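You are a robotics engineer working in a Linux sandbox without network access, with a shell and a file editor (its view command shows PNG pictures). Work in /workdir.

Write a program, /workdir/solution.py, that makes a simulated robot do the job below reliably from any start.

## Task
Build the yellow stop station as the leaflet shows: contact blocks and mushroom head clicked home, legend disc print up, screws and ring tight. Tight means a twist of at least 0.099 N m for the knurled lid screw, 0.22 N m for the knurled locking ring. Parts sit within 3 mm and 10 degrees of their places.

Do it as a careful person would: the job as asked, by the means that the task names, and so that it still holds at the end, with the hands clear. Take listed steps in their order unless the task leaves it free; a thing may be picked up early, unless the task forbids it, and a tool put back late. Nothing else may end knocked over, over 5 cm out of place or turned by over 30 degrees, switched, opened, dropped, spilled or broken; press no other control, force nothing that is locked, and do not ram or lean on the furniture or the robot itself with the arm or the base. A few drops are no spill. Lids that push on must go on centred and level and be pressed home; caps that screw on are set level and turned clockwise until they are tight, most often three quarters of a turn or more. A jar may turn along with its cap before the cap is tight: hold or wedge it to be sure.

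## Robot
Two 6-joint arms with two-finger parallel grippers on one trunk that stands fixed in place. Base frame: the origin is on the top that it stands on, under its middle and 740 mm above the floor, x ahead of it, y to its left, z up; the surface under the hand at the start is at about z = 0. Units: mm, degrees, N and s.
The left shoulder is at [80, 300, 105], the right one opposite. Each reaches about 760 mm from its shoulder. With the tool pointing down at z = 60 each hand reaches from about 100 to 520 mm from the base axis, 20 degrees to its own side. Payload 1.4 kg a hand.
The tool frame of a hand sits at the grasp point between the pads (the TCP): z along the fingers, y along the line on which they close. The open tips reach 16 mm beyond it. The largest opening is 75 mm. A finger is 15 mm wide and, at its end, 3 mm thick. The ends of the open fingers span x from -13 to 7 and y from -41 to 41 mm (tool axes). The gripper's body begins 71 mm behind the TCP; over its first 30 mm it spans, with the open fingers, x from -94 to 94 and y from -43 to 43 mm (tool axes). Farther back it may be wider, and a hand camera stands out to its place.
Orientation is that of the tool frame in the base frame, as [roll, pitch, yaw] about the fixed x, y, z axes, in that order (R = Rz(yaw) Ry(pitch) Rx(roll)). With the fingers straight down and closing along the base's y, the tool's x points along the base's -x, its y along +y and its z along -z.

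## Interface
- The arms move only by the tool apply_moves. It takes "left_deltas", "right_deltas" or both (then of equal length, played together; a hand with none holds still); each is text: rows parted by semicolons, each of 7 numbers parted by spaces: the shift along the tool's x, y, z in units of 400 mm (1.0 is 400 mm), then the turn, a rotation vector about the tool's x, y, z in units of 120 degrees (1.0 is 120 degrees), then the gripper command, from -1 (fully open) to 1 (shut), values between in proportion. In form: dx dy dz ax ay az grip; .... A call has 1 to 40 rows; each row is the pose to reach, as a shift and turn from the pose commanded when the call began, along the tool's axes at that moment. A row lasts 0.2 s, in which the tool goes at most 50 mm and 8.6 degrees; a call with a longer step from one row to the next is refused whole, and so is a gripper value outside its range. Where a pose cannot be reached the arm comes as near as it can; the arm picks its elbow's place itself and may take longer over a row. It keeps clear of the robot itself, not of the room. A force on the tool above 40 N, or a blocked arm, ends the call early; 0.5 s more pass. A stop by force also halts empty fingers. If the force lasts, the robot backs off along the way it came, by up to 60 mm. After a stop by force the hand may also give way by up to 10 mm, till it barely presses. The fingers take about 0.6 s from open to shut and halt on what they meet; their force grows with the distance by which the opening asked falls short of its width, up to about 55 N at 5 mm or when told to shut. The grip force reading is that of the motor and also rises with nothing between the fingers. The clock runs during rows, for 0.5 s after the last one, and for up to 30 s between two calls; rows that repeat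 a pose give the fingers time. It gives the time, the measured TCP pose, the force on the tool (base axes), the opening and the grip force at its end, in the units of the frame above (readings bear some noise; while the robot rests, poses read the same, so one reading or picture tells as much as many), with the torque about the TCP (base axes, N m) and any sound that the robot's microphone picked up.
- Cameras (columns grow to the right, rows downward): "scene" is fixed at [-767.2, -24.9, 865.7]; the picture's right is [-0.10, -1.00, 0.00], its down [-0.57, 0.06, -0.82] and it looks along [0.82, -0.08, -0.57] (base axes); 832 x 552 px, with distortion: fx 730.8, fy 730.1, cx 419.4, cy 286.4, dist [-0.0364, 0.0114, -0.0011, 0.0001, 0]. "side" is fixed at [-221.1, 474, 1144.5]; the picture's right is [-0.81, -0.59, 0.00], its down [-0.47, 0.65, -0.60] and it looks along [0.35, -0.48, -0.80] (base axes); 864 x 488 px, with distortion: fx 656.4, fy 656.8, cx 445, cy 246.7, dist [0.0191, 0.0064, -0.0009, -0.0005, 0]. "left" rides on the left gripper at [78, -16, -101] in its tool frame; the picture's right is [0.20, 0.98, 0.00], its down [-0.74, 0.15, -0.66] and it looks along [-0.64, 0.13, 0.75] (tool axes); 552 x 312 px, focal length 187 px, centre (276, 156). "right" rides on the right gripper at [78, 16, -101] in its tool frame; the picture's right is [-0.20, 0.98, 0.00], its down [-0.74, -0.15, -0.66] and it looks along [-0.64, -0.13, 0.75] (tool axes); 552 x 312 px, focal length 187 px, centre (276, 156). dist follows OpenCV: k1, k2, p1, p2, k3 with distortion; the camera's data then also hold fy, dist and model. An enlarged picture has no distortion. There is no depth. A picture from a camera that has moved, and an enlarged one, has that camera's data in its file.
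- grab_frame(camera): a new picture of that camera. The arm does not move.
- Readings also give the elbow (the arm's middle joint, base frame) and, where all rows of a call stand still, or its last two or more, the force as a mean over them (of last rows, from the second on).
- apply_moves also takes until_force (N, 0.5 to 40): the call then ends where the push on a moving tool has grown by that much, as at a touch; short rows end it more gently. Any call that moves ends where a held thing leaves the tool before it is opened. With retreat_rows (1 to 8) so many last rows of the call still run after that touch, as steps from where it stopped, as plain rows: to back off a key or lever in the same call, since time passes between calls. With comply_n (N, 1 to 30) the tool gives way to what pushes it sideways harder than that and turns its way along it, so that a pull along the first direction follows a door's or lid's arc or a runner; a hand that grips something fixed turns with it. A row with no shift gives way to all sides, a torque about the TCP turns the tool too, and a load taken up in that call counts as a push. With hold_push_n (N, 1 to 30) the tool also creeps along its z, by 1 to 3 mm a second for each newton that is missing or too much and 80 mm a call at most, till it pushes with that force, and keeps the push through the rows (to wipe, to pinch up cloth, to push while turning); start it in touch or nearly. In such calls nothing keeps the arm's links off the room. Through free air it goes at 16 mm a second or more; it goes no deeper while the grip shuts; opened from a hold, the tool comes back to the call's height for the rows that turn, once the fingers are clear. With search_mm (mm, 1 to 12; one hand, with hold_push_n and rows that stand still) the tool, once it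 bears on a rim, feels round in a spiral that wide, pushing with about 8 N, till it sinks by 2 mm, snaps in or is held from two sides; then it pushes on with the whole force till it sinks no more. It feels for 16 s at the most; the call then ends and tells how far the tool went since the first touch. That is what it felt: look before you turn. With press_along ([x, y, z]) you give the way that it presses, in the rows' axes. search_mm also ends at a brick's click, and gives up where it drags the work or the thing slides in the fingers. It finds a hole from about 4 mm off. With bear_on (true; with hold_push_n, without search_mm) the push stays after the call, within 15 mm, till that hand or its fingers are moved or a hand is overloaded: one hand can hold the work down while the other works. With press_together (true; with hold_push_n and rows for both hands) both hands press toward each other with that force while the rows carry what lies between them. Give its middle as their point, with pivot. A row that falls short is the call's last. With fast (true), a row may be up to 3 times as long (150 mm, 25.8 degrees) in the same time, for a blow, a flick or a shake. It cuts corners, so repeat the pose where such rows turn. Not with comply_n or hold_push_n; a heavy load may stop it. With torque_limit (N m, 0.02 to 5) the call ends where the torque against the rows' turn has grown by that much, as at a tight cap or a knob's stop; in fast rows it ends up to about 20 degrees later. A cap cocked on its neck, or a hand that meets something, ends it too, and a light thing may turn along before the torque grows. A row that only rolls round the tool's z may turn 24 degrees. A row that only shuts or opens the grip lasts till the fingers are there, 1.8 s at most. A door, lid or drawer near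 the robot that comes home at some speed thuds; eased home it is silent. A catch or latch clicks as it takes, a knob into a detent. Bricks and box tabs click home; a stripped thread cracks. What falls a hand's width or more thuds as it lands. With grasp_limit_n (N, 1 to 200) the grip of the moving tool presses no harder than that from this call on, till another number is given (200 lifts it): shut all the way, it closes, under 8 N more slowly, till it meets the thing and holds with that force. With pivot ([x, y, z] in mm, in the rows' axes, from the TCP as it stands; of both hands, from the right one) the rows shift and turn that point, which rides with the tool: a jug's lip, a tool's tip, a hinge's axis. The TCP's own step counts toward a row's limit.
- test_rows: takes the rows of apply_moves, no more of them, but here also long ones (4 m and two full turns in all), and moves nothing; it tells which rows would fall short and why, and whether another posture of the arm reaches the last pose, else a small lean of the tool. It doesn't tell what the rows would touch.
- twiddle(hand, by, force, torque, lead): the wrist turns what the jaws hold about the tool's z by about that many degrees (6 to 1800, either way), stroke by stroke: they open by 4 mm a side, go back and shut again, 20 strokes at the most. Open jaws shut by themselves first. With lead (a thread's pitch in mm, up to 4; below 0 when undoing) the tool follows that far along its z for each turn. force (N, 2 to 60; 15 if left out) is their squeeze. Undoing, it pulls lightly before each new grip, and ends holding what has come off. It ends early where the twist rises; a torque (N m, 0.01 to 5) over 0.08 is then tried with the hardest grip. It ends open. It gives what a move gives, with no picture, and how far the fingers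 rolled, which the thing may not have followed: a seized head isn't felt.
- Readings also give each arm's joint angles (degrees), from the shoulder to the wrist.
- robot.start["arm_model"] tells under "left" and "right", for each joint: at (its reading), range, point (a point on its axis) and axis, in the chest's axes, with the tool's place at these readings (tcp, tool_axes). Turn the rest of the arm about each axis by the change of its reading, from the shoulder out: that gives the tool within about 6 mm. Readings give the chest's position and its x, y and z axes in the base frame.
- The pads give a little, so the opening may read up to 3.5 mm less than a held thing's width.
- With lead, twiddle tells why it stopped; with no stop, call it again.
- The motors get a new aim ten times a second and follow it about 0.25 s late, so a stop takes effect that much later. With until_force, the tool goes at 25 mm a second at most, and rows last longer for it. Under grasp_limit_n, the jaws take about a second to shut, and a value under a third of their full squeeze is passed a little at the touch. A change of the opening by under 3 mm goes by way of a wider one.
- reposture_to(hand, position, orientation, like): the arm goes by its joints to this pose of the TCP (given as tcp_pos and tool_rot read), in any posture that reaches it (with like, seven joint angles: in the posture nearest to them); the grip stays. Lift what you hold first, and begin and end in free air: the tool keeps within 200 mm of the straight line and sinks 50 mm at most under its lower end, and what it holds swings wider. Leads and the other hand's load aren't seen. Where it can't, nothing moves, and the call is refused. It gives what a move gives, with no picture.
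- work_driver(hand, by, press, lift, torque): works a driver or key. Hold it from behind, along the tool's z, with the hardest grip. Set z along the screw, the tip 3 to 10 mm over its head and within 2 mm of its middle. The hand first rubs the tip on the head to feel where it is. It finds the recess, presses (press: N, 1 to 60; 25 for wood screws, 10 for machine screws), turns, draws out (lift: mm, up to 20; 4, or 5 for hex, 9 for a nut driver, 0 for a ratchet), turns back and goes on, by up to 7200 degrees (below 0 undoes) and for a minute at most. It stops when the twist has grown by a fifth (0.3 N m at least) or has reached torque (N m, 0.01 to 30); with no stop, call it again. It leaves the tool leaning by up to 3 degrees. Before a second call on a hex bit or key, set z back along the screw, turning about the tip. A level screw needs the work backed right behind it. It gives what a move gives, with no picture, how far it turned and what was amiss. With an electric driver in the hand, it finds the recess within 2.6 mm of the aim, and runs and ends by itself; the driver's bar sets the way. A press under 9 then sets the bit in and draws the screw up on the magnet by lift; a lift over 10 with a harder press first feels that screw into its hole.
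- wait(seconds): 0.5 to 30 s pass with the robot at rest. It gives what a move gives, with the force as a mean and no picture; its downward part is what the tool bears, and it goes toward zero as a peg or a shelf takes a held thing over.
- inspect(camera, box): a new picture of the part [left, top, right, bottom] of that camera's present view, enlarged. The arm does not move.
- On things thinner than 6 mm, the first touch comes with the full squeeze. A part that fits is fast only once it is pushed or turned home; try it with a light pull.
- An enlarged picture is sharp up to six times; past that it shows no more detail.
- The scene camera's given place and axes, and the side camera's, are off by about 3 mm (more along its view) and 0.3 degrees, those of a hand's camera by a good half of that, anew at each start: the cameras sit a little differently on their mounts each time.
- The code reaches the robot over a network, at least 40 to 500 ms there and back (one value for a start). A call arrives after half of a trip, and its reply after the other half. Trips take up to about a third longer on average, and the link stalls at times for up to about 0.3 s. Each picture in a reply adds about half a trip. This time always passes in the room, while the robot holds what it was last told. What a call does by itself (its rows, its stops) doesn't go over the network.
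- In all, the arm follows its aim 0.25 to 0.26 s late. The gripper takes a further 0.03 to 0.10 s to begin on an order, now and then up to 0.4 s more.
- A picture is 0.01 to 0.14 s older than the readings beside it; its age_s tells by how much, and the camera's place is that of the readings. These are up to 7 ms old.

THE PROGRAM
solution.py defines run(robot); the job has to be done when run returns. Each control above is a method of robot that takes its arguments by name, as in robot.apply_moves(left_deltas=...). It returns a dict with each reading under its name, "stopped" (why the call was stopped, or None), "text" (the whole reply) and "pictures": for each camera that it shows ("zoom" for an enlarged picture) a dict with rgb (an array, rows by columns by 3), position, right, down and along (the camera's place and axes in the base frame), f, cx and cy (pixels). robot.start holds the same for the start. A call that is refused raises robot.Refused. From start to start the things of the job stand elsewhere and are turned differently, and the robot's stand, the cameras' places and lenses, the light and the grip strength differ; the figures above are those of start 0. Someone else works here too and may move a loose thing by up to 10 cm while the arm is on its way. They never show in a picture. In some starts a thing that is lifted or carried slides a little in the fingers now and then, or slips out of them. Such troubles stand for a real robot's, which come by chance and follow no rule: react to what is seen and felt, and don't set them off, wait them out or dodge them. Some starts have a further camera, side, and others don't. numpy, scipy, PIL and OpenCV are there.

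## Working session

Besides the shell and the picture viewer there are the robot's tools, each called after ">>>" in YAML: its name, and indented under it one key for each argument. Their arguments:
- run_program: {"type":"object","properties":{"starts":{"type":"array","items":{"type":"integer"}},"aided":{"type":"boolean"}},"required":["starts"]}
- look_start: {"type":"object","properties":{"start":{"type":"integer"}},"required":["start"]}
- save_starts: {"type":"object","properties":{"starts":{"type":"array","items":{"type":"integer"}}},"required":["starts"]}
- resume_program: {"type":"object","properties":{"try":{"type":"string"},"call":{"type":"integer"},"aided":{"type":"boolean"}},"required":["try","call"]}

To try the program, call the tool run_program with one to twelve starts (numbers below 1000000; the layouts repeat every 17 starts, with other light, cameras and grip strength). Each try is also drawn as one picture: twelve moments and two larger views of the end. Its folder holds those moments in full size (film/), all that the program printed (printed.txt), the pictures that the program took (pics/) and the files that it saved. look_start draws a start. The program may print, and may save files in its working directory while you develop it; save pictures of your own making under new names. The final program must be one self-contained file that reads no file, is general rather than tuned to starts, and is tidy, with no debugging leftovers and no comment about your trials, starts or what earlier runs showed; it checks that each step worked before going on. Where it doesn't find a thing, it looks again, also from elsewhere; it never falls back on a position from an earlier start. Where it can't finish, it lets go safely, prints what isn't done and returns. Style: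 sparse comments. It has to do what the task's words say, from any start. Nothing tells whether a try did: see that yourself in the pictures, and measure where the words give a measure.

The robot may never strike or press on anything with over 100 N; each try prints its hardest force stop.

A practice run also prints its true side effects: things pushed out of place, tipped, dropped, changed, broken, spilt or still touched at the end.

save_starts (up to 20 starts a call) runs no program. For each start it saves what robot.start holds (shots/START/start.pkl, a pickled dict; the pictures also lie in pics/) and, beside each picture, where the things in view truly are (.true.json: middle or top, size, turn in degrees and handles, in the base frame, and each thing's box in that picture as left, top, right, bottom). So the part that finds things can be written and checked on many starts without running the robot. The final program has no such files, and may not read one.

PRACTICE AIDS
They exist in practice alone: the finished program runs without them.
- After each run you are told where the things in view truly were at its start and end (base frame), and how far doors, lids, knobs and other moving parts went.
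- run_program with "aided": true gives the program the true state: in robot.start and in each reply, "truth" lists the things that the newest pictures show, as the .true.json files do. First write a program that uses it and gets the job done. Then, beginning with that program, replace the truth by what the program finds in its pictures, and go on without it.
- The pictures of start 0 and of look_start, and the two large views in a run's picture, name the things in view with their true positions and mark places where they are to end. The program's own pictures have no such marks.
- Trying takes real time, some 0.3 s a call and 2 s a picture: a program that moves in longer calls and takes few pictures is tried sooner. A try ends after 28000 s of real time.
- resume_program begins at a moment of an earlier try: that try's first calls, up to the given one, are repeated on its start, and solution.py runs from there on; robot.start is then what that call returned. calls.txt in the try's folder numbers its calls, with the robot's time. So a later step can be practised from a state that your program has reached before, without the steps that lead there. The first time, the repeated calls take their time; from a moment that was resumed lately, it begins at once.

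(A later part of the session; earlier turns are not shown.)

```bash
cd /workdir && cat src/f_kinds.py src/g_planning.py
```

```text
# ---------------------------------------------------------------------------------------------- kinds of things

TIP = 14.1  # how far the fingertips reach beyond the tool point
PADS = shift(z=TIP - 3)
Body = collections.namedtuple("Body", "pose half corner ball")
# skew: how far the closing jaws can turn the part. give: how far the fingertips may stay short of the pose.
Grasp = collections.namedtuple("Grasp", "pose width cost skew give", defaults=(0, 0, 0))
Sign = collections.namedtuple("Sign", "colour material height radius")  # the patch that gives a thing away
LEAFLET_BOARD = shift(y=-96) @ turn("x", -30)
PEG = shift(45)  # where on the holder the disc lies
LEANS = (-35, -25, -12, 0, 12, 22, 32, 40, 46, 50)
ROUGH = 4.0  # the cost of a grasp that only serves to fetch or turn a part


def slab(x0, x1, y0, y1, z0, z1, corner=0.0, at=np.eye(4)):
    low, high = np.array([x0, y0, z0]), np.array([x1, y1, z1])
    return Body(at @ shift(*(low + high) / 2), (high - low) / 2, corner, 0)


def post(radius, z0, z1, at=np.eye(4)):
    return slab(-radius, radius, -radius, radius, z0, z1, radius, at)


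def carried(bodies, pose):
    return [body._replace(pose=pose @ body.pose) for body in bodies]


def pinch(height, azimuth, lean):
    """A tool pose with the pads over the origin and their lowest corner at a height."""
    drop = 3 * np.cos(np.radians(lean)) + 6 * abs(np.sin(np.radians(lean)))
    return shift(z=height + drop) @ turn("z", azimuth) @ turn("y", 180 - lean) @ inv(PADS)


def pinches(width, height, azimuths=(0,), rest=np.eye(4), leans=LEANS, **terms):
    return [Grasp(inv(rest) @ pinch(height, azimuth, lean), width, **terms) for azimuth in azimuths for lean in leans]


def rough(width, height, azimuths, rest=np.eye(4)):
    return pinches(width, height, azimuths, rest, (-40,) + LEANS, cost=ROUGH, skew=15, give=5)


def tipped(axis, degrees, centre, height):
    """A part turned about a point of its own axis, which then stands at a height over the origin."""
    return shift(z=height) @ turn(axis, degrees) @ shift(z=-centre)


class Kind:
    """fold: in how many turns about z it looks the same. rests: the ways in which it can lie, the usual one first.
    least: the share of its outline that a picture has to show."""

    def __init__(self, name, solids, bodies, sign=None, fold=1, grasps=(), rests=(np.eye(4),), least=0.58):
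        self.name, self.model, self.bodies, self.grasps, self.rests = name, Model(solids), bodies, grasps, rests
        self.sign, self.least = sign, least
        self.turns, self.round = turn("z", np.arange(fold) * 360 / fold), fold > 2
        balls = []
        for pose, half, corner, _ in bodies if grasps else []:
            grid = np.array(list(itertools.product(*(np.linspace(-h, h, 2 + int(h / 8)) for h in half))))
            grid[:, :2] *= np.minimum(1, (corner or 1e3) / (norm(grid[:, :2], axis=1, keepdims=True) + 1e-9))
            balls += list(move(pose, grid))
        self.balls = np.array(balls)

    def bottom(self, pose):
        return move(pose, self.model.points)[..., 2].min(-1)

    def yaws(self, rest, step):
        return turn("z", np.arange(0, 360 / len(self.turns) if abs(rest[2, 2]) > 0.99 else 360, step))

    @property
    def flips(self):
        """Turns end over end, which leave the outline much the same."""
        middle = shift(*self.model.middle)
        return [middle @ turn(axis, 180) @ inv(middle) for axis in ("" if self in (DISC, RING) else "xy")]

    def tumbles(self, floor):
        """Poses at all slants with the lowest point at a height."""
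        poses = [turn("y", slant) @ turn("z", roll) for slant in np.arange(0, 91 if self in (DISC, RING) else 181, 22.5)
                 for roll in range(0, 180 if slant % 180 and not self.round else 1, 30)]
        return [shift(z=floor - self.bottom(pose)) @ pose for pose in poses]


def block_kind(colour):
    flat, edgewise = tipped("y", 90, 20, 5.8), tipped("x", 90, 20, 16.8)
    grasps = pinches(33.6, 28) + pinches(33.6, 31, cost=0.4) + rough(11.6, 24, (90,))
    grasps += rough(33.6, 0.5, (0, 180), flat) + rough(11.6, 11, (90, 270), edgewise)
    grasps += rough(43, 0.5, (90, 270), shift(-1.5) @ flat)
    return Kind(colour + " block", block_solids(colour), [slab(-6, 6, -17, 17, 0, 40), slab(-3, 3, -4, 4, 40, 43.5)],
                Sign(colour, colour, 22, 14), 2, grasps, (np.eye(4), flat, edgewise))


def grommet_kind():
    flat, edgewise, inverted = tipped("y", 90, 9.6, 7.55), tipped("x", 90, 9.6, 10.5), tipped("y", 180, 9.6, 9.2)
    grasps = pinches(21, 10, skew=15) + rough(15, 4, (90,)) + rough(21, 1, (0, 180), flat)
    grasps += rough(18.8, 1, (90, 270), flat) + rough(18.8, 4, (0, 180), edgewise)
    grasps += rough(15, 4, (90, 270), edgewise) + rough(21, 3, (0,), inverted) + rough(15, 3, (90,), inverted)
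    return Kind("grommet", grommet_solids(), [slab(-7.5, 7.5, -10.5, 10.5, 0, 19)], Sign("drab", "rubber", 10, 9), 2,
                grasps, (np.eye(4), flat, edgewise, inverted))


def lid_kind():
    sides = tipped("y", 90, 17, 36.85), tipped("x", 90, 17, 35.85)
    propped = tipped("y", 142.3, 34.2, 22.5), tipped("x", 141.5, 34.2, 22.3)
    grasps = pinches(20.6, 36.5, range(0, 180, 15))
    for azimuth, wall in ((0, 34.45), (90, 35.45)):
        for y in (wall, -wall):
            rim = shift(-5, y) @ turn("z", azimuth) @ turn("y", 180)
            grasps += pinches(2.8, -11, (0,), rim, (0, 12, 25, 37, 50, 62), cost=ROUGH, skew=15)
        collar = shift(-42) @ turn("y", 90) @ turn("z", azimuth)
        grasps += pinches(20.6, -6, (0,), collar, (-30, -20, -10), cost=ROUGH, skew=15)
    walls = [slab(-37, 37, 33, 36, 0, 31), slab(34, 37, -36, 36, 0, 31)]
    top = [slab(-37, 37, -36, 36, 31, 34), post(10.3, 34, 48.3), post(5, 48.3, 59.5)]
    return Kind("lid", lid_solids(), walls + carried(walls, turn("z", 180)) + top, Sign("yellow", "yellow", 25, 36), 2,
                grasps, (np.eye(4), *sides, *propped))


def screw_kind():
    flat, inverted = tipped("y", 90, 6.8, 7.7), tipped("y", 180, 6.8, 6.85)
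    grasps = pinches(15.4, 1, (0, 180), flat, skew=25, give=2.5) + rough(15.4, 1, (0,), inverted)
    grasps += pinches(3.4, 0, (0, 180), shift(28) @ flat, cost=ROUGH, skew=65, give=6.5)
    return Kind("screw", screw_solids(), [post(7.7, 0, 13.7), post(1.7, -33.6, 0)], Sign("yellow", "brass", 8, 8), 24,
                grasps, (flat, inverted))


def ring_kind():
    rim = tipped("y", 90, 5, 15.65)
    grasps = pinches(31.3, 0.5) + rough(31.3, 9, (0, 180), rim) + rough(10, 20, (90, 270), rim)
    return Kind("ring", ring_solids(), [post(15.7, 0, 10)], Sign("grey", "steel", 10, 15), 24,
                grasps, (np.eye(4), rim), least=0.45)


def head_kind():
    rim, inverted = tipped("y", 90, 14.5, 19.1), tipped("y", 180, 14.5, 7)
    grasps = pinches(38.2, 8) + rough(38.2, 12, (0, 180), rim) + rough(38.2, 0.5, (0,), inverted)
    return Kind("mushroom head", head_solids(), [post(11.2, 0, 10.2), post(19.1, 10.2, 21.5)],
                Sign("red", "red", 17, 17), 24, grasps, (np.eye(4), rim, inverted))


def base_kind():
    half = [slab(-37, 37, 33.2, 36, 10, 42), slab(34.2, 37, -36, 36, 10, 42)]
    half += [post(5.3, 10, 47.5, shift(28, y)) for y in (27, -27)]
    return Kind("base", base_solids(), [slab(-70, 70, -60, 60, 0, 10)] + half + carried(half, turn("z", 180)),
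                Sign("dark", "black", 30, 36), 2, least=0.5)


def leaflet_kind():
    bodies = [slab(-213, 213, -3, back, -100, up, at=LEAFLET_BOARD) for back, up in ((8, 306), (85, 250), (170, 175))]
    return Kind("leaflet", [box(-210, 210, 0, 3, 0, 303, "white").moved(LEAFLET_BOARD)], bodies)


RED_BLOCK, GREEN_BLOCK, GROMMET, SCREW = block_kind("red"), block_kind("green"), grommet_kind(), screw_kind()
LID, RING, HEAD, BASE, LEAFLET = lid_kind(), ring_kind(), head_kind(), base_kind(), leaflet_kind()
DISC = Kind("legend disc", disc_solids(), [post(28.3, 0, 2)], Sign("yellow", "lemon", 31, 25), 24,
            pinches(56.6, -3.5) + pinches(56.6, -0.5, cost=2, leans=(0, 12)), (shift(z=30), np.eye(4)))
HOLDER = Kind("holder", holder_solids(), [slab(-80, 80, -20, 20, 0, 18), post(16, 18, 35, PEG)], least=0.45)
# ---------------------------------------------------------------------------------------------- planning

# Balls that cover an arm: the link that carries each, its place there and its radius.
ARM_BALLS = np.array([
    (0, 0, 0, -60, 42), (1, 0, 0, 0, 50), (1, 0, 0, 90, 40), (1, 0, 0, 180, 40), (2, 0, 0, 0, 52), (2, 45, 0, 55, 50),
    (2, 120, 0, 60, 36), (2, 180, 0, 60, 36), (3, 0, 0, 0, 44), (4, 0, 0, 0, 42), (4, 0, 0, 55, 42),
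    (6, -44, 0, -120, 41), (6, 84, 16, -107, 22), (6, 25, 8, -107, 14), (6, 55, 12, -107, 14)]
    + [(6, x, y, -80, 23) for x in (-76, -44, -12) for y in (-30, 0, 30)])
FINGER_BALLS = np.array([(x, r + inner, z, r) for z, front, back, count, inner, r in (
    (12.6, 4.7, -4.7, 3, 0, 1.5), (6, 4.3, -9.5, 3, 0, 2), (-2, 3.6, -15.5, 3, 0, 2.6), (-12, 2.8, -23.5, 4, 0.5, 3.6),
    (-25, 0, -35, 3, 0.5, 6.5), (-42, -3, -50, 3, 0.5, 11), (-58, -7, -65, 3, 0.5, 14))
    for x in np.linspace(front, back, count)])
MAST = [post(60, 0, 50), post(48, 50, 110), post(32, 0, 520, shift(z=90) @ turn("y", -21))]
FOOTINGS = [slab(19, 102, y - 110, y + 110, 0, 58) for y in (300, -300)]  # as the robot keeps clear of them
HOME, TUCKED = np.array([0.0, -15, 100, 68, 90, 0]), np.array([0.0, -27, 119, 66, 90, 0])
STRETCHED = 22  # the elbow's angle at which the arm has next to no reach left
FAR = 20.0


def arm_balls(arm, q, gap, load=()):
    """Centres and radii of the balls that cover an arm in some postures, and the points that it carries."""
    frames = shift(*arm.belief.mean[arm.stand]) @ links(arm.name, q + arm.errors(q))
    places = np.c_[ARM_BALLS[:, 1:4] * [1, 1 if arm.name == "right" else -1, 1], np.ones(len(ARM_BALLS))]
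    centres = [np.einsum("nsij,sj->nsi", frames[:, ARM_BALLS[:, 0], :3], places)]
    finger = FINGER_BALLS[:, :3] + np.reshape(gap, (-1, 1, 1)) * [0, 0.5, 0]
    centres += [move(frames[:, 6], points) for points in (finger, finger * [1, -1, 1], np.reshape(load, (-1, 3)))]
    return np.concatenate(centres, 1), np.r_[ARM_BALLS[:, 4], np.tile(FINGER_BALLS[:, 3], 2), np.ones(len(load))]


class Space:
    """The room that one arm has to move in. later: once the other arm has made way."""

    def __init__(self, world, arm, without=(), later=False):
        self.arm, other = arm, world.other(arm)
        centres, radii = arm_balls(other, (other.parked if later else other.joints)[None], other.gap)
        bodies = MAST + FOOTINGS + [Body(shift(*c), np.zeros(3), 0, r + 10) for c, r in zip(centres[0], radii) if r > 4]
        for thing in world.things:
            there = not thing.lost or thing is world.station and thing.anchor is not None
            if there and thing.hand is not arm and thing not in without:
                bodies += carried(thing.bodies, thing.pose)
        poses, self.half, self.corner, self.ball = (np.array(column) for column in zip(*bodies))
        self.centres, self.axes = poses[:, :3, 3], poses[:, :3, :3]

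    def distance(self, centres, radii):
        """From each ball to the nearest body, up to FAR."""
        bound = norm(self.half, axis=1) + self.ball + FAR
        squares = (centres**2).sum(1)[:, None] - 2 * centres @ self.centres.T + (self.centres**2).sum(1)
        i, j = np.nonzero(squares < (bound + radii[:, None])**2)
        d = abs(np.einsum("ni,nij->nj", centres[i] - self.centres[j], self.axes[j])) - self.half[j]
        flat = d[:, :2] + self.corner[j, None]
        d = np.c_[norm(np.maximum(flat, 0), axis=1) + np.minimum(flat.max(1), 0) - self.corner[j], d[:, 2]]
        gaps = np.full(len(centres), FAR)
        np.minimum.at(gaps, i, norm(np.maximum(d, 0), axis=1) + np.minimum(d.max(1), 0) - self.ball[j] - radii[i])
        return gaps

    def clearance(self, q, gap, load=()):
        gap, gaps = np.broadcast_to(gap, len(q)), [np.zeros(0)]
        for k in range(0, len(q), 100):
            centres, radii = arm_balls(self.arm, q[k:k + 100], gap[k:k + 100], load)
            own = norm(centres[:, 11:, None] - centres[:, None, :4], axis=3) - radii[11:, None] - radii[:4]
            centres, radii = centres[:, 2:], radii[2:]
            room = self.distance(centres.reshape(-1, 3), np.tile(radii, len(centres))).reshape(len(centres), -1)
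            height = centres[..., 2] - radii + 2.5 * (radii < 2.1)  # the fingertips may touch the table
            gaps.append(np.minimum(np.minimum(room, height).min(1), own.min((1, 2)) - 5))
        return np.concatenate(gaps)

    def blocks_view(self, tools, points):
        """Whether something stands between the hand camera at each tool pose and each point."""
        rays = np.linspace(points, (tools @ self.arm.bracket)[:, :3, 3], 9)[1:5].reshape(-1, 3)
        return self.distance(rays, np.zeros(len(rays))).reshape(4, -1).min(0) < 0

    def strain(self, ways, gap):
        """How awkward each way is; a way is a few tool poses, the first one at the work. inf if it can't be gone."""
        q = self.arm.joints_for(ways)
        margin = np.minimum(np.minimum(q - LOWEST, HIGHEST - q).min(2), (q[..., 2] - STRETCHED) / 2).min(0)
        cost, k = np.full(len(margin), np.inf), np.flatnonzero(margin > 2)
        gap, clear = np.broadcast_to(gap, len(margin)), np.full(len(margin), FAR)
        for step in q:
            clear[k] = np.minimum(clear[k], self.clearance(step[k], gap[k]))
            k = k[clear[k] > 0.7]
        cost[k] = 4 * np.exp(-margin[k] / 5) + 3 * np.exp(-clear[k] / 1.5) + ((q[0, k, 4:] - [90, 0])**2) @ [2e-4, 3e-5]
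        cost[k] += 20 * np.exp((STRETCHED - q[:, k, 2].min(0)) / 6)
        for joints in self.arm.barred:
            cost[k] += 12 * np.exp(-((q[:, k] - joints)**2).sum(2).min(0) / 200)
        return cost

    def route(self, goal, gap, load=()):
        """Densely spaced joint angles from where the arm is to the goal."""
        start, rng = self.arm.joints, np.random.default_rng(0)
        ends = self.clearance(np.array([start, goal]), gap, load)
        lifts = [q + np.outer((0, 0.15, 0.3, 0.6, 1), (HOME - q) * [0, 1, 1, 1, 1, 0]) for q in (start, goal)]
        detours = [(a, b) for a in lifts[0] for b in lifts[1]]
        detours.sort(key=lambda via: abs(np.diff([start, *via, goal], axis=0))[:, :4].sum())
        for _ in range(150):
            scatter = rng.normal(size=(2, 6)) * [15, 15, 15, 20, 15, 25] * rng.random()
            detours.append(np.clip([lift[rng.integers(5)] for lift in lifts] + scatter, LOWEST + 20, HIGHEST - 3))
        best, best_path = -np.inf, None
        for via in detours:
            corners = np.array([start, *via, goal])
            path = np.concatenate([np.linspace(a, b, 1 + int(abs((b - a) * [1, 1, 1, 1, 0.6, 0.3]).max() / 1.2), False)
                                   for a, b in zip(corners, corners[1:])] + [[goal]])
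            tips = forward(self.arm.name, path)[:, :3, 3]
            wanted = np.minimum(ends[:, None] - 1 + 0.12 * norm(tips - tips[[0, -1], None], axis=2), 14).min(0)
            spare = (self.clearance(path, gap, load) - wanted).min()
            if spare > best:
                best, best_path = spare, path
            if spare >= 0:
                break
        if best < -4 or ends[1] < -2:
            self.arm.barred.append(goal)
            raise Trouble("there is no free way for the arm")
        return best_path


def approach(poses, rise=12.0, back=30.0):
    return np.stack([poses, shift(z=rise / 2) @ poses, shift(z=rise) @ poses, shift(z=rise) @ poses @ shift(z=-back)])


def leaning(poses):
    return np.degrees(np.arctan2(-poses[..., 2, 0], -poses[..., 2, 2]))


def bent(tools, skew, up, gap, give):
    """Tool poses turned about the vertical through the pads, raised, and drawn back till the tips clear the table."""
    pads = (tools @ PADS)[..., :3, 3].T
    tools = shift(z=up) @ shift(*pads) @ turn("z", skew) @ shift(*-pads) @ tools
    x, y, z, height = (tools @ shift(z=TIP))[..., 2, :].T
    back = np.clip((6 * abs(x) + (gap / 2 + 3) * abs(y) - height - 0.5) / np.hypot(x, z), 0, give) / np.hypot(x, z)
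    return tools @ shift(back * x, 0, back * z)


def opening(grasp, skew=0):
    return min(grasp.width + 10 + 19 * np.tan(np.radians(abs(skew))), 75)


# Heights above a place: where the fingers let go, where the part can first touch, and where it is well clear.
Place = collections.namedtuple("Place", "pose release entry clear lean force")
# Ways to bend a grasp that doesn't fit as it is: degrees to turn it about the vertical and mm to raise it.
MAKESHIFTS = [(s * skew, 0) for skew in (8, 15, 25, 35, 45, 55, 65) for s in (1, -1)]
MAKESHIFTS += [(skew, up) for skew in (0, 15, -15) for up in (2, 4, 6)] + [(0, 0)]
LET_FALL = 5  # from how high a part may be let go over the table


def grasp_costs(space, kind, grasps, poses, place=None, makeshift=None):
    """For each pose of a part, each grasp and each of the part's like turns, the cost of holding it so."""
    skew, up = makeshift or (0, 0)
    tools = poses[:, None, None] @ kind.turns @ np.array([g.pose for g in grasps])[:, None]
    cost = 14 * abs(tools[..., 2, 1]) + abs(skew) / 10 + 1.5 * up
    cost += [[g.cost / 2 if abs(skew) <= g.skew and up < g.width / 2 else np.inf] for g in grasps]
    gaps = np.zeros(cost.shape) + [[g.width + 5 if place else opening(g, skew)] for g in grasps]
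    gives = np.zeros(cost.shape) + [[g.give] for g in grasps]
    usable = (abs(tools[..., 2, 1]) < (0.75 if makeshift else 0.1)) & (tools[..., 2, 2] < -0.5) & (cost < np.inf)
    if place:
        usable &= [[g.cost < ROUGH] for g in grasps]
        cost += np.polyval([1.5, 0, 1, 0], np.square((leaning(tools) - place.lean) / 20))
        ways = approach(shift(z=place.release) @ tools[usable], place.clear - place.release, 0)
    else:
        cost += np.square((leaning(tools) - 10) / 50)
        ways = approach(bent(tools[usable], skew, up, gaps[usable], gives[usable]))
        cost[usable] += 6 * space.blocks_view(ways[2], (tools[usable] @ PADS)[:, :3, 3])
    cost[usable] += np.max([space.strain(ways, gaps[usable] - less) for less in ((0, 6) if place else (0,))], 0)
    return np.where(usable, cost, np.inf)


def fitting_costs(space, kind, grasps, places, makeshift=None):
    """For each place, grasp and like turn, the cost of putting a part in."""
    station = space.arm.world.station.pose
    costs = [grasp_costs(space, kind, grasps, (station @ place.pose)[None], place, makeshift)[0] for place in places]
    return np.array(costs) + norm(station[:3, 3] - SHOULDER[space.arm.name]) / 100


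def free_spots(world, thing, count=6):
    """Places on the table, well apart, where a part can be set down."""
    hull = ConvexHull(world.ground).equations
    grid = np.stack(np.meshgrid(np.arange(60, 520, 12.0), np.arange(-500, 500, 12.0), [14.0]), -1).reshape(-1, 3)
    grid = grid[(grid[:, :2] @ hull[:, :2].T + hull[:, 2]).max(1) < -15]
    size = norm(move(thing.kind.rests[0], thing.kind.balls)[:, :2], axis=1).max()
    space = Space(world, world.arms[0], [thing], later=True)
    room = space.distance(grid, np.full(len(grid), size + 15)) + 15
    reach = np.array([norm((grid - SHOULDER[arm.name])[:, :2], axis=1) for arm in world.arms])
    merit = np.where(room > 6, room - abs(reach - 270).min(0) / 8, -np.inf)
    spots = []
    for bonus in [-reach.max(0) / 3] + [0] * (count - 1):
        if merit.max() > -np.inf:
            spots.append(grid[(merit + bonus).argmax(), :2])
            merit[norm(grid[:, :2] - spots[-1], axis=1) < 90] = -np.inf
    return spots


def stopovers(world, thing, spaces, ends):
    """Poses on the table, the costs for each arm and grasp of putting a part there, and of the rest of the way."""
    kind = thing.kind
    rests = [rest for rest in kind.rests if kind.bottom(rest) < 1][:None if thing.fallen else 1]
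    poses = np.array([shift(*spot) @ yaw @ rest for spot in free_spots(world, thing, 4 if len(rests) > 1 else 6)
                      for rest in rests for yaw in kind.yaws(rest, 22.5)])
    if not len(poses):
        raise Trouble("there is no room on the table")
    picks, falls = (np.stack([grasp_costs(space, kind, kind.grasps, shift(z=up) @ poses).min(2) for space in spaces], 1)
                    for up in (0, LET_FALL))
    puts = np.minimum(picks, falls + 2)
    hops = np.array([(pick + puts).min((1, 2)) for pick in picks])
    hops += norm(poses[:, None, :2, 3] - poses[:, :2, 3], axis=2) / 300
    rest = (picks + ends).min((1, 2))
    for _ in range(3):
        rest = np.minimum(rest, (hops + rest + 5).min(1))
    return poses, puts, rest + 5 + norm(poses[:, :2, 3] - thing.pose[:2, 3], axis=1) / 300


def choose_grasp(world, thing, places):
    """How the cheapest way to one of the places begins: arm, grasp, makeshift, and whether it leads straight there."""
    kind, spaces = thing.kind, [Space(world, arm, [thing], later=True) for arm in world.arms]
    ends = np.array([fitting_costs(space, kind, kind.grasps, places).min((0, 2)) for space in spaces])
    for variants in ([None], [None] + MAKESHIFTS):
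        picks = np.array([[grasp_costs(space, kind, kind.grasps, thing.pose[None], None, variant)[0]
                           + 2 * (not space.arm.met) + 4 * bool(variant) for space in spaces] for variant in variants])
        picks += world.whims(picks.shape[:3])[..., None]
        if picks.min() < 9:
            break
    total = (picks[0].min(2) + ends)[None]
    if picks.min() < np.inf and not total.min() < ends.min() + 7:
        _, puts, rest = stopovers(world, thing, spaces, ends)
        total = np.r_[total, [picks.min((0, 3)) + (puts + np.minimum(rest, 99)[:, None, None]).min(0)]]
    if total.min() == np.inf:
        raise Trouble(f"no grasp brings the {kind.name} to its place")
    detour, side, index = np.unravel_index(total.argmin(), total.shape)
    picks = picks[:None if detour else 1, side, index]
    variant, like = np.unravel_index(picks.argmin(), picks.shape)
    grasp = kind.grasps[index]._replace(pose=kind.turns[like] @ kind.grasps[index].pose)
    log("  plan", kind.name, thing.pose[:3, 3], world.arms[side].name, "total %.1f" % total.min(), "via table" if detour else "direct", "lean %.0f" % leaning(thing.pose @ grasp.pose), "w", grasp.width, grasp.cost, variants[variant], "tilt %.2f" % (thing.pose @ grasp.pose)[2, 1], "up", thing.pose[2, :3], "askew" * thing.askew)  #dbg
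    return world.arms[side], grasp, variants[variant] or (0, 0), not detour


def choose_place(world, arm, places):
    """The place that the held part is best put in, and in which of its like turns."""
    held = [Grasp(inv(arm.load.local), arm.gap)]
    costs = fitting_costs(Space(world, arm), arm.load.kind, held, places, (0, 0))[:, 0]
    index, like = np.unravel_index((costs + world.whims(costs.shape) / 2).argmin(), costs.shape)
    log("  target", index, "%.1f" % costs.min())  #dbg
    return (places[index], arm.load.kind.turns[like]) if costs.min() < 22 else (None, None)


def choose_stopover(world, arm, places):
    """A pose on the table for the held part. If it is held so that no rest can be reached, any low pose."""
    thing, kind, space = arm.load, arm.load.kind, Space(world, arm)
    spaces = [Space(world, either, [thing], later=True) for either in world.arms]
    held = [Grasp(inv(thing.local), arm.gap)]
    ends = np.array([fitting_costs(either, kind, kind.grasps, places).min((0, 2)) for either in spaces])
    poses, _, rest = stopovers(world, thing, spaces, ends)
    anyhow = np.array([shift(*spot) @ pinch(2, azimuth, 12) @ thing.local
                       for spot in free_spots(world, thing) for azimuth in (-45, 0, 45)])
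    anyhow = shift(z=np.maximum(2 - kind.bottom(anyhow), 0)) @ anyhow
    poses = np.concatenate([poses, shift(z=LET_FALL) @ poses, anyhow])
    rest = np.r_[np.minimum(rest, 99), np.minimum(rest, 99) + 2, np.full(len(anyhow), 90)]
    costs = grasp_costs(space, kind, held, poses, None, (0, 0))[:, 0] + rest[:, None]
    index, like = np.unravel_index(costs.argmin(), costs.shape)
    log("  target table", poses[index][:3, 3], "up", poses[index][2, :3], "%.1f" % costs.min(), "rest %.1f" % rest[index])  #dbg
    if costs.min() == np.inf:
        raise Trouble(f"the {kind.name} can't be set down as it is held")
    return poses[index] @ kind.turns[like]
```

```bash
cd /workdir && cat src/z_debug.py && ls runs | tail -50 && ls runs/061_5025 2>/dev/null; grep -l "pop" runs/*/printed.txt | tr '\n' ' '
```

```text
import pickle, time, os
from PIL import Image
np.set_printoptions(precision=2, suppress=True, linewidth=220)
DBG = dict(n=0, log=None, save=True)
def log(*a):
    if DBG['log'] is None: DBG['log'] = open('log.txt', 'w', buffering=1)
    print(*a, file=DBG['log'])
def overlay(view, fit):
    im = (255 * (view.rgb / 255.)**0.7).astype(np.uint8); o = fit.outline
    if len(o.points):
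        ok = (o.strength * np.exp(-0.5 * (o.misses(fit.pose) / 1.5)**4)).max(1) if hasattr(o, 'found') else np.zeros(len(o.points))
        for (x, y), s in zip(np.round(o.pixels(fit.pose)).astype(int), ok):
            if 0 <= y < im.shape[0] and 0 <= x < im.shape[1]: im[y, x] = (0, 255, 0) if s > 0.4 else (255, 0, 255)
    return im
def debug_fit(cam, view, thing, fit, good, loose=False):
    DBG['n'] += 1; name = thing.kind.name if thing else 'fingers'
    log('  fit%03d' % DBG['n'], cam.name, name + ('(held)' if thing and thing.hand else ''), ('ok' if good else 'BAD')+' LOOSE'*int(loose), 's=%.2f z=%.1f len=%d' % (fit.support, fit.surprise, fit.length), untwist(inv(fit.guess) @ fit.pose), truth_error(cam, thing), pure_depth(cam, view, thing))
    if DBG['save']:
        os.makedirs('fits', exist_ok=True); im = overlay(view, fit)
        cv2.putText(im, '%d %s %.2f' % (DBG['n'], name, fit.support), (3, 14), 0, 0.5, (255, 0, 0), 1)
        Image.fromarray(im).save('fits/%03d.jpg' % DBG['n'], quality=92, subsampling=0)
def debug_send(arm, played):
    if played and sounds(arm.reply): log('  SOUND', arm.name, arm.reply['clock'], sounds(arm.reply))
    if not played: log('  STOP', arm.name, arm.reply['clock'], arm.reply['stopped'], [l for l in arm.reply['text'].split('\n') if 'reach' in l], arm.reply[arm.name + '_contact_force'])
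def sounds(r):
    return [l for l in r['text'].split('\n') if not l.startswith(('left', 'right', 'clock', 'chest', 'stops so'))]
import sys, types
class Counting:
    def __init__(s, robot): s.r = robot; s.n = 0; s.start = robot.start; s.Refused = robot.Refused
    def __getattr__(s, k):
        f = getattr(s.r, k)
        def g(**a):
            s.n += 1; s.last = f(**a); return s.last
        return g
class _P(pickle.Pickler):
    def persistent_id(s, o):
        if isinstance(o, Counting): return ('robot',)
        if isinstance(o, (Kind, Place, type, types.FunctionType)):
            for k, v in globals().items():
                if v is o and (k.isupper() or getattr(v, '__module__', 0) == Kind.__module__): return ('g', k)
                if isinstance(v, list) and k.isupper():
                    for i, u in enumerate(v):
                        if u is o: return ('l', k, i)
def checkpoint(w, name, *extra):
    n = w.robot.n
    with open('ck_%d.pkl' % n, 'wb') as f: _P(f).dump((w, n, extra))
    log('CHECKPOINT', n, name, 't=%.0f' % max(a.reply['clock'] for a in w.arms))
def restore(robot):
    class U(pickle.Unpickler):
        def persistent_load(s, p): return robot if p[0] == 'robot' else globals()[p[1]] if p[0] == 'g' else globals()[p[1]][p[2]]
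    w, robot.n, extra = U(open(open('/workdir/dev/resume.txt').read().strip(), 'rb')).load()
    for a in w.arms: a.barred = getattr(a, 'barred', []); a.parked = getattr(a, 'parked', TUCKED + SWING * (-30 if a.name == 'right' else 10))
    if not hasattr(w, 'popped'): w.popped, w.latched = False, []
    if not hasattr(w, 'rng'):
        w.setbacks, w.rng = 0, np.random.default_rng(0)
        for t in w.things: t.fallen = t.askew = False
    return (w,) + extra
def debug_hunch(view, kind, score, fit, eye):
    P = eye @ fit.pose
    if DBG.get('hunch'): log('      hunch', kind.name, P[:3, 3], 'up %.1f yaw %.0f' % (P[2, 2], np.degrees(np.arctan2(P[1, 1], P[0, 1])) - 90), 'tpl %.2f sup %.2f' % (score, fit.support))
def debug_recognise(cam, view, kind, spot, others, pose, merit, rest):
    log('    rec', cam.name, kind.name, spot, 'merit %.2f' % merit, *([] if pose is None else [pose[:3, 3], 'up', pose[2, :3], 'ASKEW' * (rest is None)]))
    if DBG.get('rec'):
        os.makedirs('rec', exist_ok=True); DBG['r'] = DBG.get('r', 0) + 1
        pic = dict(rgb=view.rgb, f=view.focal, cx=view.centre[0] + .5, cy=view.centre[1] + .5)
        pickle.dump((cam.name, pic, cam.eye, cam.tone, kind.name, spot, [([(s.points, s.material, s.weight, s.crease) for s in m.solids], p) for m, p in others[-2:]], merit), open('rec/%03d.pkl' % DBG['r'], 'wb'))
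def start_number(): return int(os.getcwd().split('start')[-1])
def debug_world(robot):
    if robot.start.get('clock', 0) > 0 or 'pictures' not in robot.start or 'scene' not in robot.start['pictures']: return restore(robot)[0]
def debug_setup(w):
    if os.path.exists('/workdir/dev/noside') and start_number() % 2 == 0: w.fixed = w.fixed[:1]
    DBG['depth'] = DBG['dump'] = os.path.exists('/workdir/dev/dump')
    log('START', start_number(), 'layout', start_number() % 17, [c.name for c in w.fixed])
def debug_survey(w):
    exec(open('/workdir/dev/stub.py').read(), globals()); compare(w); checkpoint(w, 'survey')

def run(robot):
    robot = Counting(robot); world = debug_world(robot)
    if world is None: world = World(robot); debug_setup(world)
    try:
        if not any(arm.met for arm in world.arms): insist(world, survey, tries=3); debug_survey(world)
        assemble(world)
    except Trouble as trouble: print("Not done", trouble, len(world.filled))
    except Exception:
        import traceback; log('CRASH', traceback.format_exc()); print('CRASH')
    stand_clear(world)
    log("END", len(world.filled), "t=%.0f" % max(arm.reply["clock"] for arm in world.arms), "cpu %.0f" % time.process_time(), "rss %.0f" % (__import__("resource").getrusage(0).ru_maxrss / 1e3))

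NAMES = {'base': 'base', 'lid': 'station lid', 'red block': 'block', 'green block': 'block', 'grommet': 'grommet', 'screw': 'lid screw', 'ring': 'ring', 'mushroom head': 'mushroom', 'legend disc': 'disc', 'holder': 'holder'}
CENTRES = {'base': 24, 'lid': 30, 'red block': 22, 'green block': 22, 'grommet': 9.4, 'screw': -10, 'ring': 5, 'mushroom head': 10.7, 'legend disc': 1, 'holder': 17.5}
def truth_error(cam, thing):
    """estimate minus truth, as (along the level ray, across, up), and tilts"""
    T = getattr(cam.world.robot, 'last', {}).get('truth')
    if not T or thing is None: return ''
    T = T if isinstance(T, list) else T.get('things', T)
    c = move(thing.pose, [(0, 0, CENTRES[thing.kind.name])])[0]
    T = [t for t in T if NAMES[thing.kind.name] in t['name']]
    if not T: return ''
    t = min(T, key=lambda t: norm(c - t['centre'])); d = c - t['centre']; r = (c - cam.eye[:3, 3])[:2]; r /= norm(r)
    return 'ERR %5.1f %5.1f %5.1f tilt %.1f/%s' % (d[:2] @ r, d[1] * r[0] - d[0] * r[1], d[2], np.degrees(np.arccos(min(thing.pose[2, 2], 1))), t['tilt'])

def pure_depth(cam, view, thing):
    """where the picture alone puts the thing along the ray, relative to the estimate"""
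    if thing is None or thing.lost or not DBG.get('depth'): return ''
    guess = inv(cam.eye) @ thing.pose; ray = (guess @ shift(*thing.model.middle))[:3, 3] @ guess[:3, :3]; d = norm(ray); ray = ray / d
    C = np.diag(np.square([0.7, 0.7, 0.7, 0.3, 0.3, 0.3])); C[:3, :3] += 100 * np.outer(ray, ray)
    f = Fit(view, thing.model, guess, C, cam.around(thing), guess); e = untwist(inv(guess) @ f.pose)
    if DBG.get('dump'):
        os.makedirs('dump', exist_ok=True); T = getattr(cam.world.robot, 'last', {}).get('truth')
        pic = dict(rgb=view.rgb, f=view.focal, cx=view.centre[0] + .5, cy=view.centre[1] + .5)
        ser = lambda m: [(s.points, s.material, s.weight, s.crease) for s in m.solids]
        near = [(ser(m), p) for m, p in cam.around(thing) if norm(p[:3, 3]) < 300]
        pickle.dump(dict(pic=pic, eye=cam.eye, name=thing.kind.name, held=bool(thing.hand), model=ser(thing.model), pose=thing.pose, others=near, truth=T, cam=cam.name, t=cam.world.robot.n), open('dump/%03d.pkl' % DBG['n'], 'wb'))
    return 'DEPTH %.0f %+.1f +-%.1f' % (d, e[:3] @ ray, np.sqrt(ray @ f.covariance[:3, :3] @ ray))
055_start4007
055_start4008
055_start4009
055_start4010
055_start4011
056_start4012
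056_start4020
057_start4013
057_start4014
057_start4015
057_start4016
057_start4021
057_start4027
057_start4029
057_start4030
057_start4031
057_start4032
057_start4033
057_start4037
058_start4012
058_start4021
058_start4027
058_start4029
058_start4037
059_start5000
059_start5001
059_start5002
059_start5003
059_start5004
059_start5005
059_start5006
059_start5007
059_start5008
059_start5009
060_start5010
060_start5011
060_start5012
060_start5013
061_start5014
061_start5015
061_start5016
061_start5017
061_start5018
061_start5019
061_start5020
061_start5021
061_start5022
061_start5023
061_start5024
061_start5025
```

```bash
cd /workdir && grep -c "SOUND.*pop" runs/*/log.txt | grep -v ":0" ; ls runs/061_start5025; for f in $(grep -l "pop" runs/0[3-5]*/log.txt); do echo == $f; grep -B7 -A1 "pop" $f | grep -v "fit[0-9]" | cut -c1-230 | head -24; done
```

```text
runs/024_start1021/log.txt:1
runs/036_start1107/log.txt:2
runs/036_start1111/log.txt:1
runs/036_start1114/log.txt:5
runs/036_start1120/log.txt:1
runs/041_start1114/log.txt:1
runs/046_start2015/log.txt:1
runs/049_start3006/log.txt:1
runs/057_start4030/log.txt:2
calls.txt
film
film.png
pics
printed.txt
solution.py
== runs/036_start1107/log.txt
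  miss [ 0.89 -0.42  9.56 -0.73 -0.47 -0.65]
  SOUND right 149.8 ['heard: snap']
  press 14 F [-0.99, -0.5, 15.12] z 56.1 ['heard: snap']
  lowered 0 [ 3.86  0.84  0.38  0.28 -1.45  0.33] True
  SOUND right 152.8 ['heard: pop']
--
  miss [-0.61 -0.6  10.59 -0.31 -0.26 -0.05]
  press 28 F [0.62, 0.16, 26.69] z 57.0 []
  lowered 0 [ 0.41  0.08  6.54 -0.15 -0.66 -0.29] True
  SOUND right 216.2 ['heard: pop']
TROUBLE the green block doesn't go in t=216
== runs/036_start1111/log.txt
  miss [ 1.62 -0.84 20.85 -0.01 -0.5   0.05]
  miss [ 0.07  0.25 22.54  0.04 -0.15 -0.08]
  SOUND left 532.5 ['heard: pop']
== runs/036_start1114/log.txt
  miss [-0.37 -0.45  9.51  0.02  0.06  0.26]
  SOUND left 101.6 ['heard: snap']
  press 14 F [-0.08, 0.6, 13.37] z 55.3 ['heard: snap']
  lowered 0 [ 1.2  -0.35  1.5  -0.04 -0.35  0.12] True
  SOUND left 104.9 ['heard: pop']
CHECKPOINT 85 DONE red block t=107
--
  miss [ 0.44 -0.66  9.64  0.12  0.73 -0.32]
  SOUND left 149.3 ['heard: snap']
  press 14 F [1.75, -0.24, 13.01] z 55.9 ['heard: snap']
  lowered 0 [-3.51  0.54  0.23  0.29  1.48 -0.27] True
  SOUND left 152.5 ['heard: pop']
--
  miss [ 0.08 -0.19 10.27 -0.01  0.41 -0.16]
  SOUND left 232.5 ['heard: snap']
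  press 14 F [0.97, -0.92, 14.87] z 56.1 ['heard: snap']
  lowered 0 [-3.24  0.73  0.43  0.11  1.16 -0.32] True
  SOUND left 235.9 ['heard: pop']
--
  miss [ 1.17  0.44  9.57  0.04 -0.16 -0.  ]
  STOP left 296.8 stopped in row 9 (left hand): the force on the tool passed its limit at 40 N (the readings are from after the stop); the commanded pose is now the measured one [] [0.4, 0.3, 0.5]
  press 28 F None z 56.5 ['heard: snap', 'stops so far: 1, the hardest at 40 N', 'stopped in row 9 (left hand): the force on the tool passed its limit at 40 N (the readings are from after the stop); the commanded pose is now the m
  SOUND left 298.1 ['stops so far: 1, the hardest at 40 N']
  lowered 0 [-3.75  0.5  -0.14  0.17  1.13 -0.54] True
== runs/036_start1120/log.txt
  miss [ 0.35  0.61 10.19 -0.09 -0.15  0.46]
  SOUND right 120.3 ['heard: snap']
  press 14 F [1.64, 0.6, 12.48] z 59.0 ['heard: snap']
  lowered 0 [ 0.48  0.59  0.26  0.13 -0.08 -0.37] True
  SOUND right 123.2 ['heard: pop']
CHECKPOINT 91 DONE red block t=126
== runs/037_start1120/log.txt
0 ['right_tcp_pos: [364.0, -176.9, 56.4]', 'right_tool_rot: [-178.7, 18.2, 134.5]', 'right_contact_force: [-0.1, -0.1, -0.2]', 'right_ft_torque: [0.03, -0.06, 0.0]', 'right_finger_gap: 32.9', 'right_grasp_force: 52.6', 'heard: pop
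[{'name': 'contact block', 'centre': [366.0, -176.0, 35.0], 'size': [12.0, 34.0, 44.0], 'yaw': -44.0, 'tilt': 1, 'foot_top_z': [13.0, 57.0]}]
== runs/041_start1114/log.txt
  miss [ 0.12 -0.9  10.74 -0.07  0.07 -0.  ]
  SOUND left 399.3 ['heard: snap']
  press 14 F [0.66, -0.01, 11.63] z 56.3 ['heard: snap']
  lowered 0 [ 0.25  1.18 -0.13  0.04  0.63 -0.6 ] True
  SOUND left 402.8 ['heard: pop']
== runs/046_start2015/log.txt
  miss [ 0.13  0.46  9.75  0.01 -0.09  0.03]
  SOUND left 243.3 ['heard: snap']
  press 14 F [1.37, -1.88, 13.4] z 56.5 ['heard: snap']
  lowered 0 [ 0.44  0.15  0.55  0.17 -0.24 -0.01] True
  SOUND left 248.8 ['heard: pop']
== runs/049_start3006/log.txt
  miss [-0.17 -0.31 10.08 -0.06  0.05 -0.09]
  SOUND right 237.3 ['heard: snap']
  press 14 F [1.24, 0.59, 16.72] z 57.3 []
  lowered 0 [ 0.06  0.16  0.1   0.21 -0.14 -0.22] True
  SOUND right 242.8 ['heard: pop']
== runs/057_start4030/log.txt
  miss [ 0.1  -0.86 10.13 -0.16  0.13 -0.14]
  SOUND right 89.7 ['heard: snap']
  press 14 F [0.22, 1.05, 16.12] z 60.7 ['heard: snap']
  lowered 0 [-0.44  0.16 -0.22  0.    0.16  0.1 ] True
  SOUND right 95.0 ['heard: pop']
  SOUND right 105.2 ['heard: snap']
  press 18.2 F [1.16, -0.28, 19.47] z 66.4 ['heard: snap']
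  SOUND right 108.6 ['heard: pop']
CHECKPOINT 98 DONE red block t=109
```

```bash
cd /workdir && head -c 1500 runs/061_start5025/calls.txt; grep -c -i "pop\|heard" runs/061_start5025/*.txt
```

```text
1 0.2 s inspect
2 0.4 s inspect
3 0.9 s inspect
4 1.2 s inspect
5 1.6 s inspect
6 1.9 s inspect
7 2.1 s inspect
8 2.4 s inspect
9 2.6 s inspect
10 3.0 s inspect
11 3.2 s inspect
12 3.6 s inspect
13 3.9 s inspect
14 4.3 s inspect
15 4.6 s inspect
16 4.9 s inspect
17 5.2 s inspect
18 5.5 s inspect
19 5.7 s inspect
20 6.0 s inspect
21 6.4 s inspect
22 6.8 s inspect
23 7.1 s inspect
24 7.4 s inspect
25 7.6 s inspect
26 9.2 s apply_moves
27 11.8 s apply_moves
28 14.3 s apply_moves
29 15.8 s apply_moves
30 18.4 s apply_moves
31 21.3 s apply_moves
32 22.6 s apply_moves
33 22.7 s inspect
34 23.9 s apply_moves
35 24.0 s inspect
36 27.4 s apply_moves
37 27.5 s inspect
38 27.8 s inspect
39 28.2 s inspect
40 28.6 s inspect
41 28.9 s inspect
42 29.2 s inspect
43 29.4 s inspect
44 32.8 s apply_moves
45 32.9 s inspect
46 33.1 s inspect
47 38.6 s apply_moves
48 38.8 s inspect
49 39.0 s inspect
50 39.3 s inspect
51 39.5 s inspect
52 39.8 s inspect
53 43.4 s apply_moves
54 43.5 s inspect
55 43.8 s inspect
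56 47.0 s apply_moves
57 48.0 s apply_moves
58 48.2 s inspect
59 48.4 s inspect
60 48.6 s inspect
61 48.9 s inspect
62 49.3 s inspect
63 49.6 s inspect
64 50.0 s inspect
65 50.3 s inspect
66 53.3 s apply_moves
67 54.3 s apply_moves
68 54.5 s inspect
69 56.3 s apply_moves
70 58.8 s apply_moves
71 58.9 s inspect
72 61.5 s apply_moves
73 62.6 s apply_moves
74 64.8 s apply_moves
75 65.0 s inspect
76 71.0 s apply_moves
77 71.1 s inspect
78 73.3 s apply_moves
79 73.5 s inspect
80 76.5 s apply_movesruns/061_start5025/calls.txt:0
runs/061_start5025/printed.txt:0
## Full program (src a..k), run() in k_job.py has #dbg scaffolding (final must restore `world = World(robot)`, `insist(world, survey)`). dev/noside file => even starts drop the side cam
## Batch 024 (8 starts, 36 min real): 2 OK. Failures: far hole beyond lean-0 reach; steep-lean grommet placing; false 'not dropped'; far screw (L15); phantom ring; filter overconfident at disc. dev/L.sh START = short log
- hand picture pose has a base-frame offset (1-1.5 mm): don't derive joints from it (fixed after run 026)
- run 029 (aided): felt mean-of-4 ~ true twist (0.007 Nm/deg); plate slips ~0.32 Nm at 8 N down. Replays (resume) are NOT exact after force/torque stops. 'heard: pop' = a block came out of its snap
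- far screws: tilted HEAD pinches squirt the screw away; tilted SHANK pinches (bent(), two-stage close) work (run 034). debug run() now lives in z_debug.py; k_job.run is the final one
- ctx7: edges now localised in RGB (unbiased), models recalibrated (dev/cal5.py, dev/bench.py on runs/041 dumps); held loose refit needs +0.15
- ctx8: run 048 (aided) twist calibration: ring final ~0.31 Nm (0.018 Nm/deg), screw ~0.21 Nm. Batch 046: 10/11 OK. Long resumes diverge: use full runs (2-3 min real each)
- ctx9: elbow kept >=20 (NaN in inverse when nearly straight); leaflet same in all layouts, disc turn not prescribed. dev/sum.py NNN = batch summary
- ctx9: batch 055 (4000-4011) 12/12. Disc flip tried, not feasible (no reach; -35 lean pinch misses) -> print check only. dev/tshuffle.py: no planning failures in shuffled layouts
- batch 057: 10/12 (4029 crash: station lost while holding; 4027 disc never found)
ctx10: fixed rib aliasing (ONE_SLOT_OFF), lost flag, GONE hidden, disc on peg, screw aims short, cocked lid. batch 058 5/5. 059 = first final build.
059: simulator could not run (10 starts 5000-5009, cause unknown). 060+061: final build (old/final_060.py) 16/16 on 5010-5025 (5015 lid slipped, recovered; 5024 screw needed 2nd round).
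```

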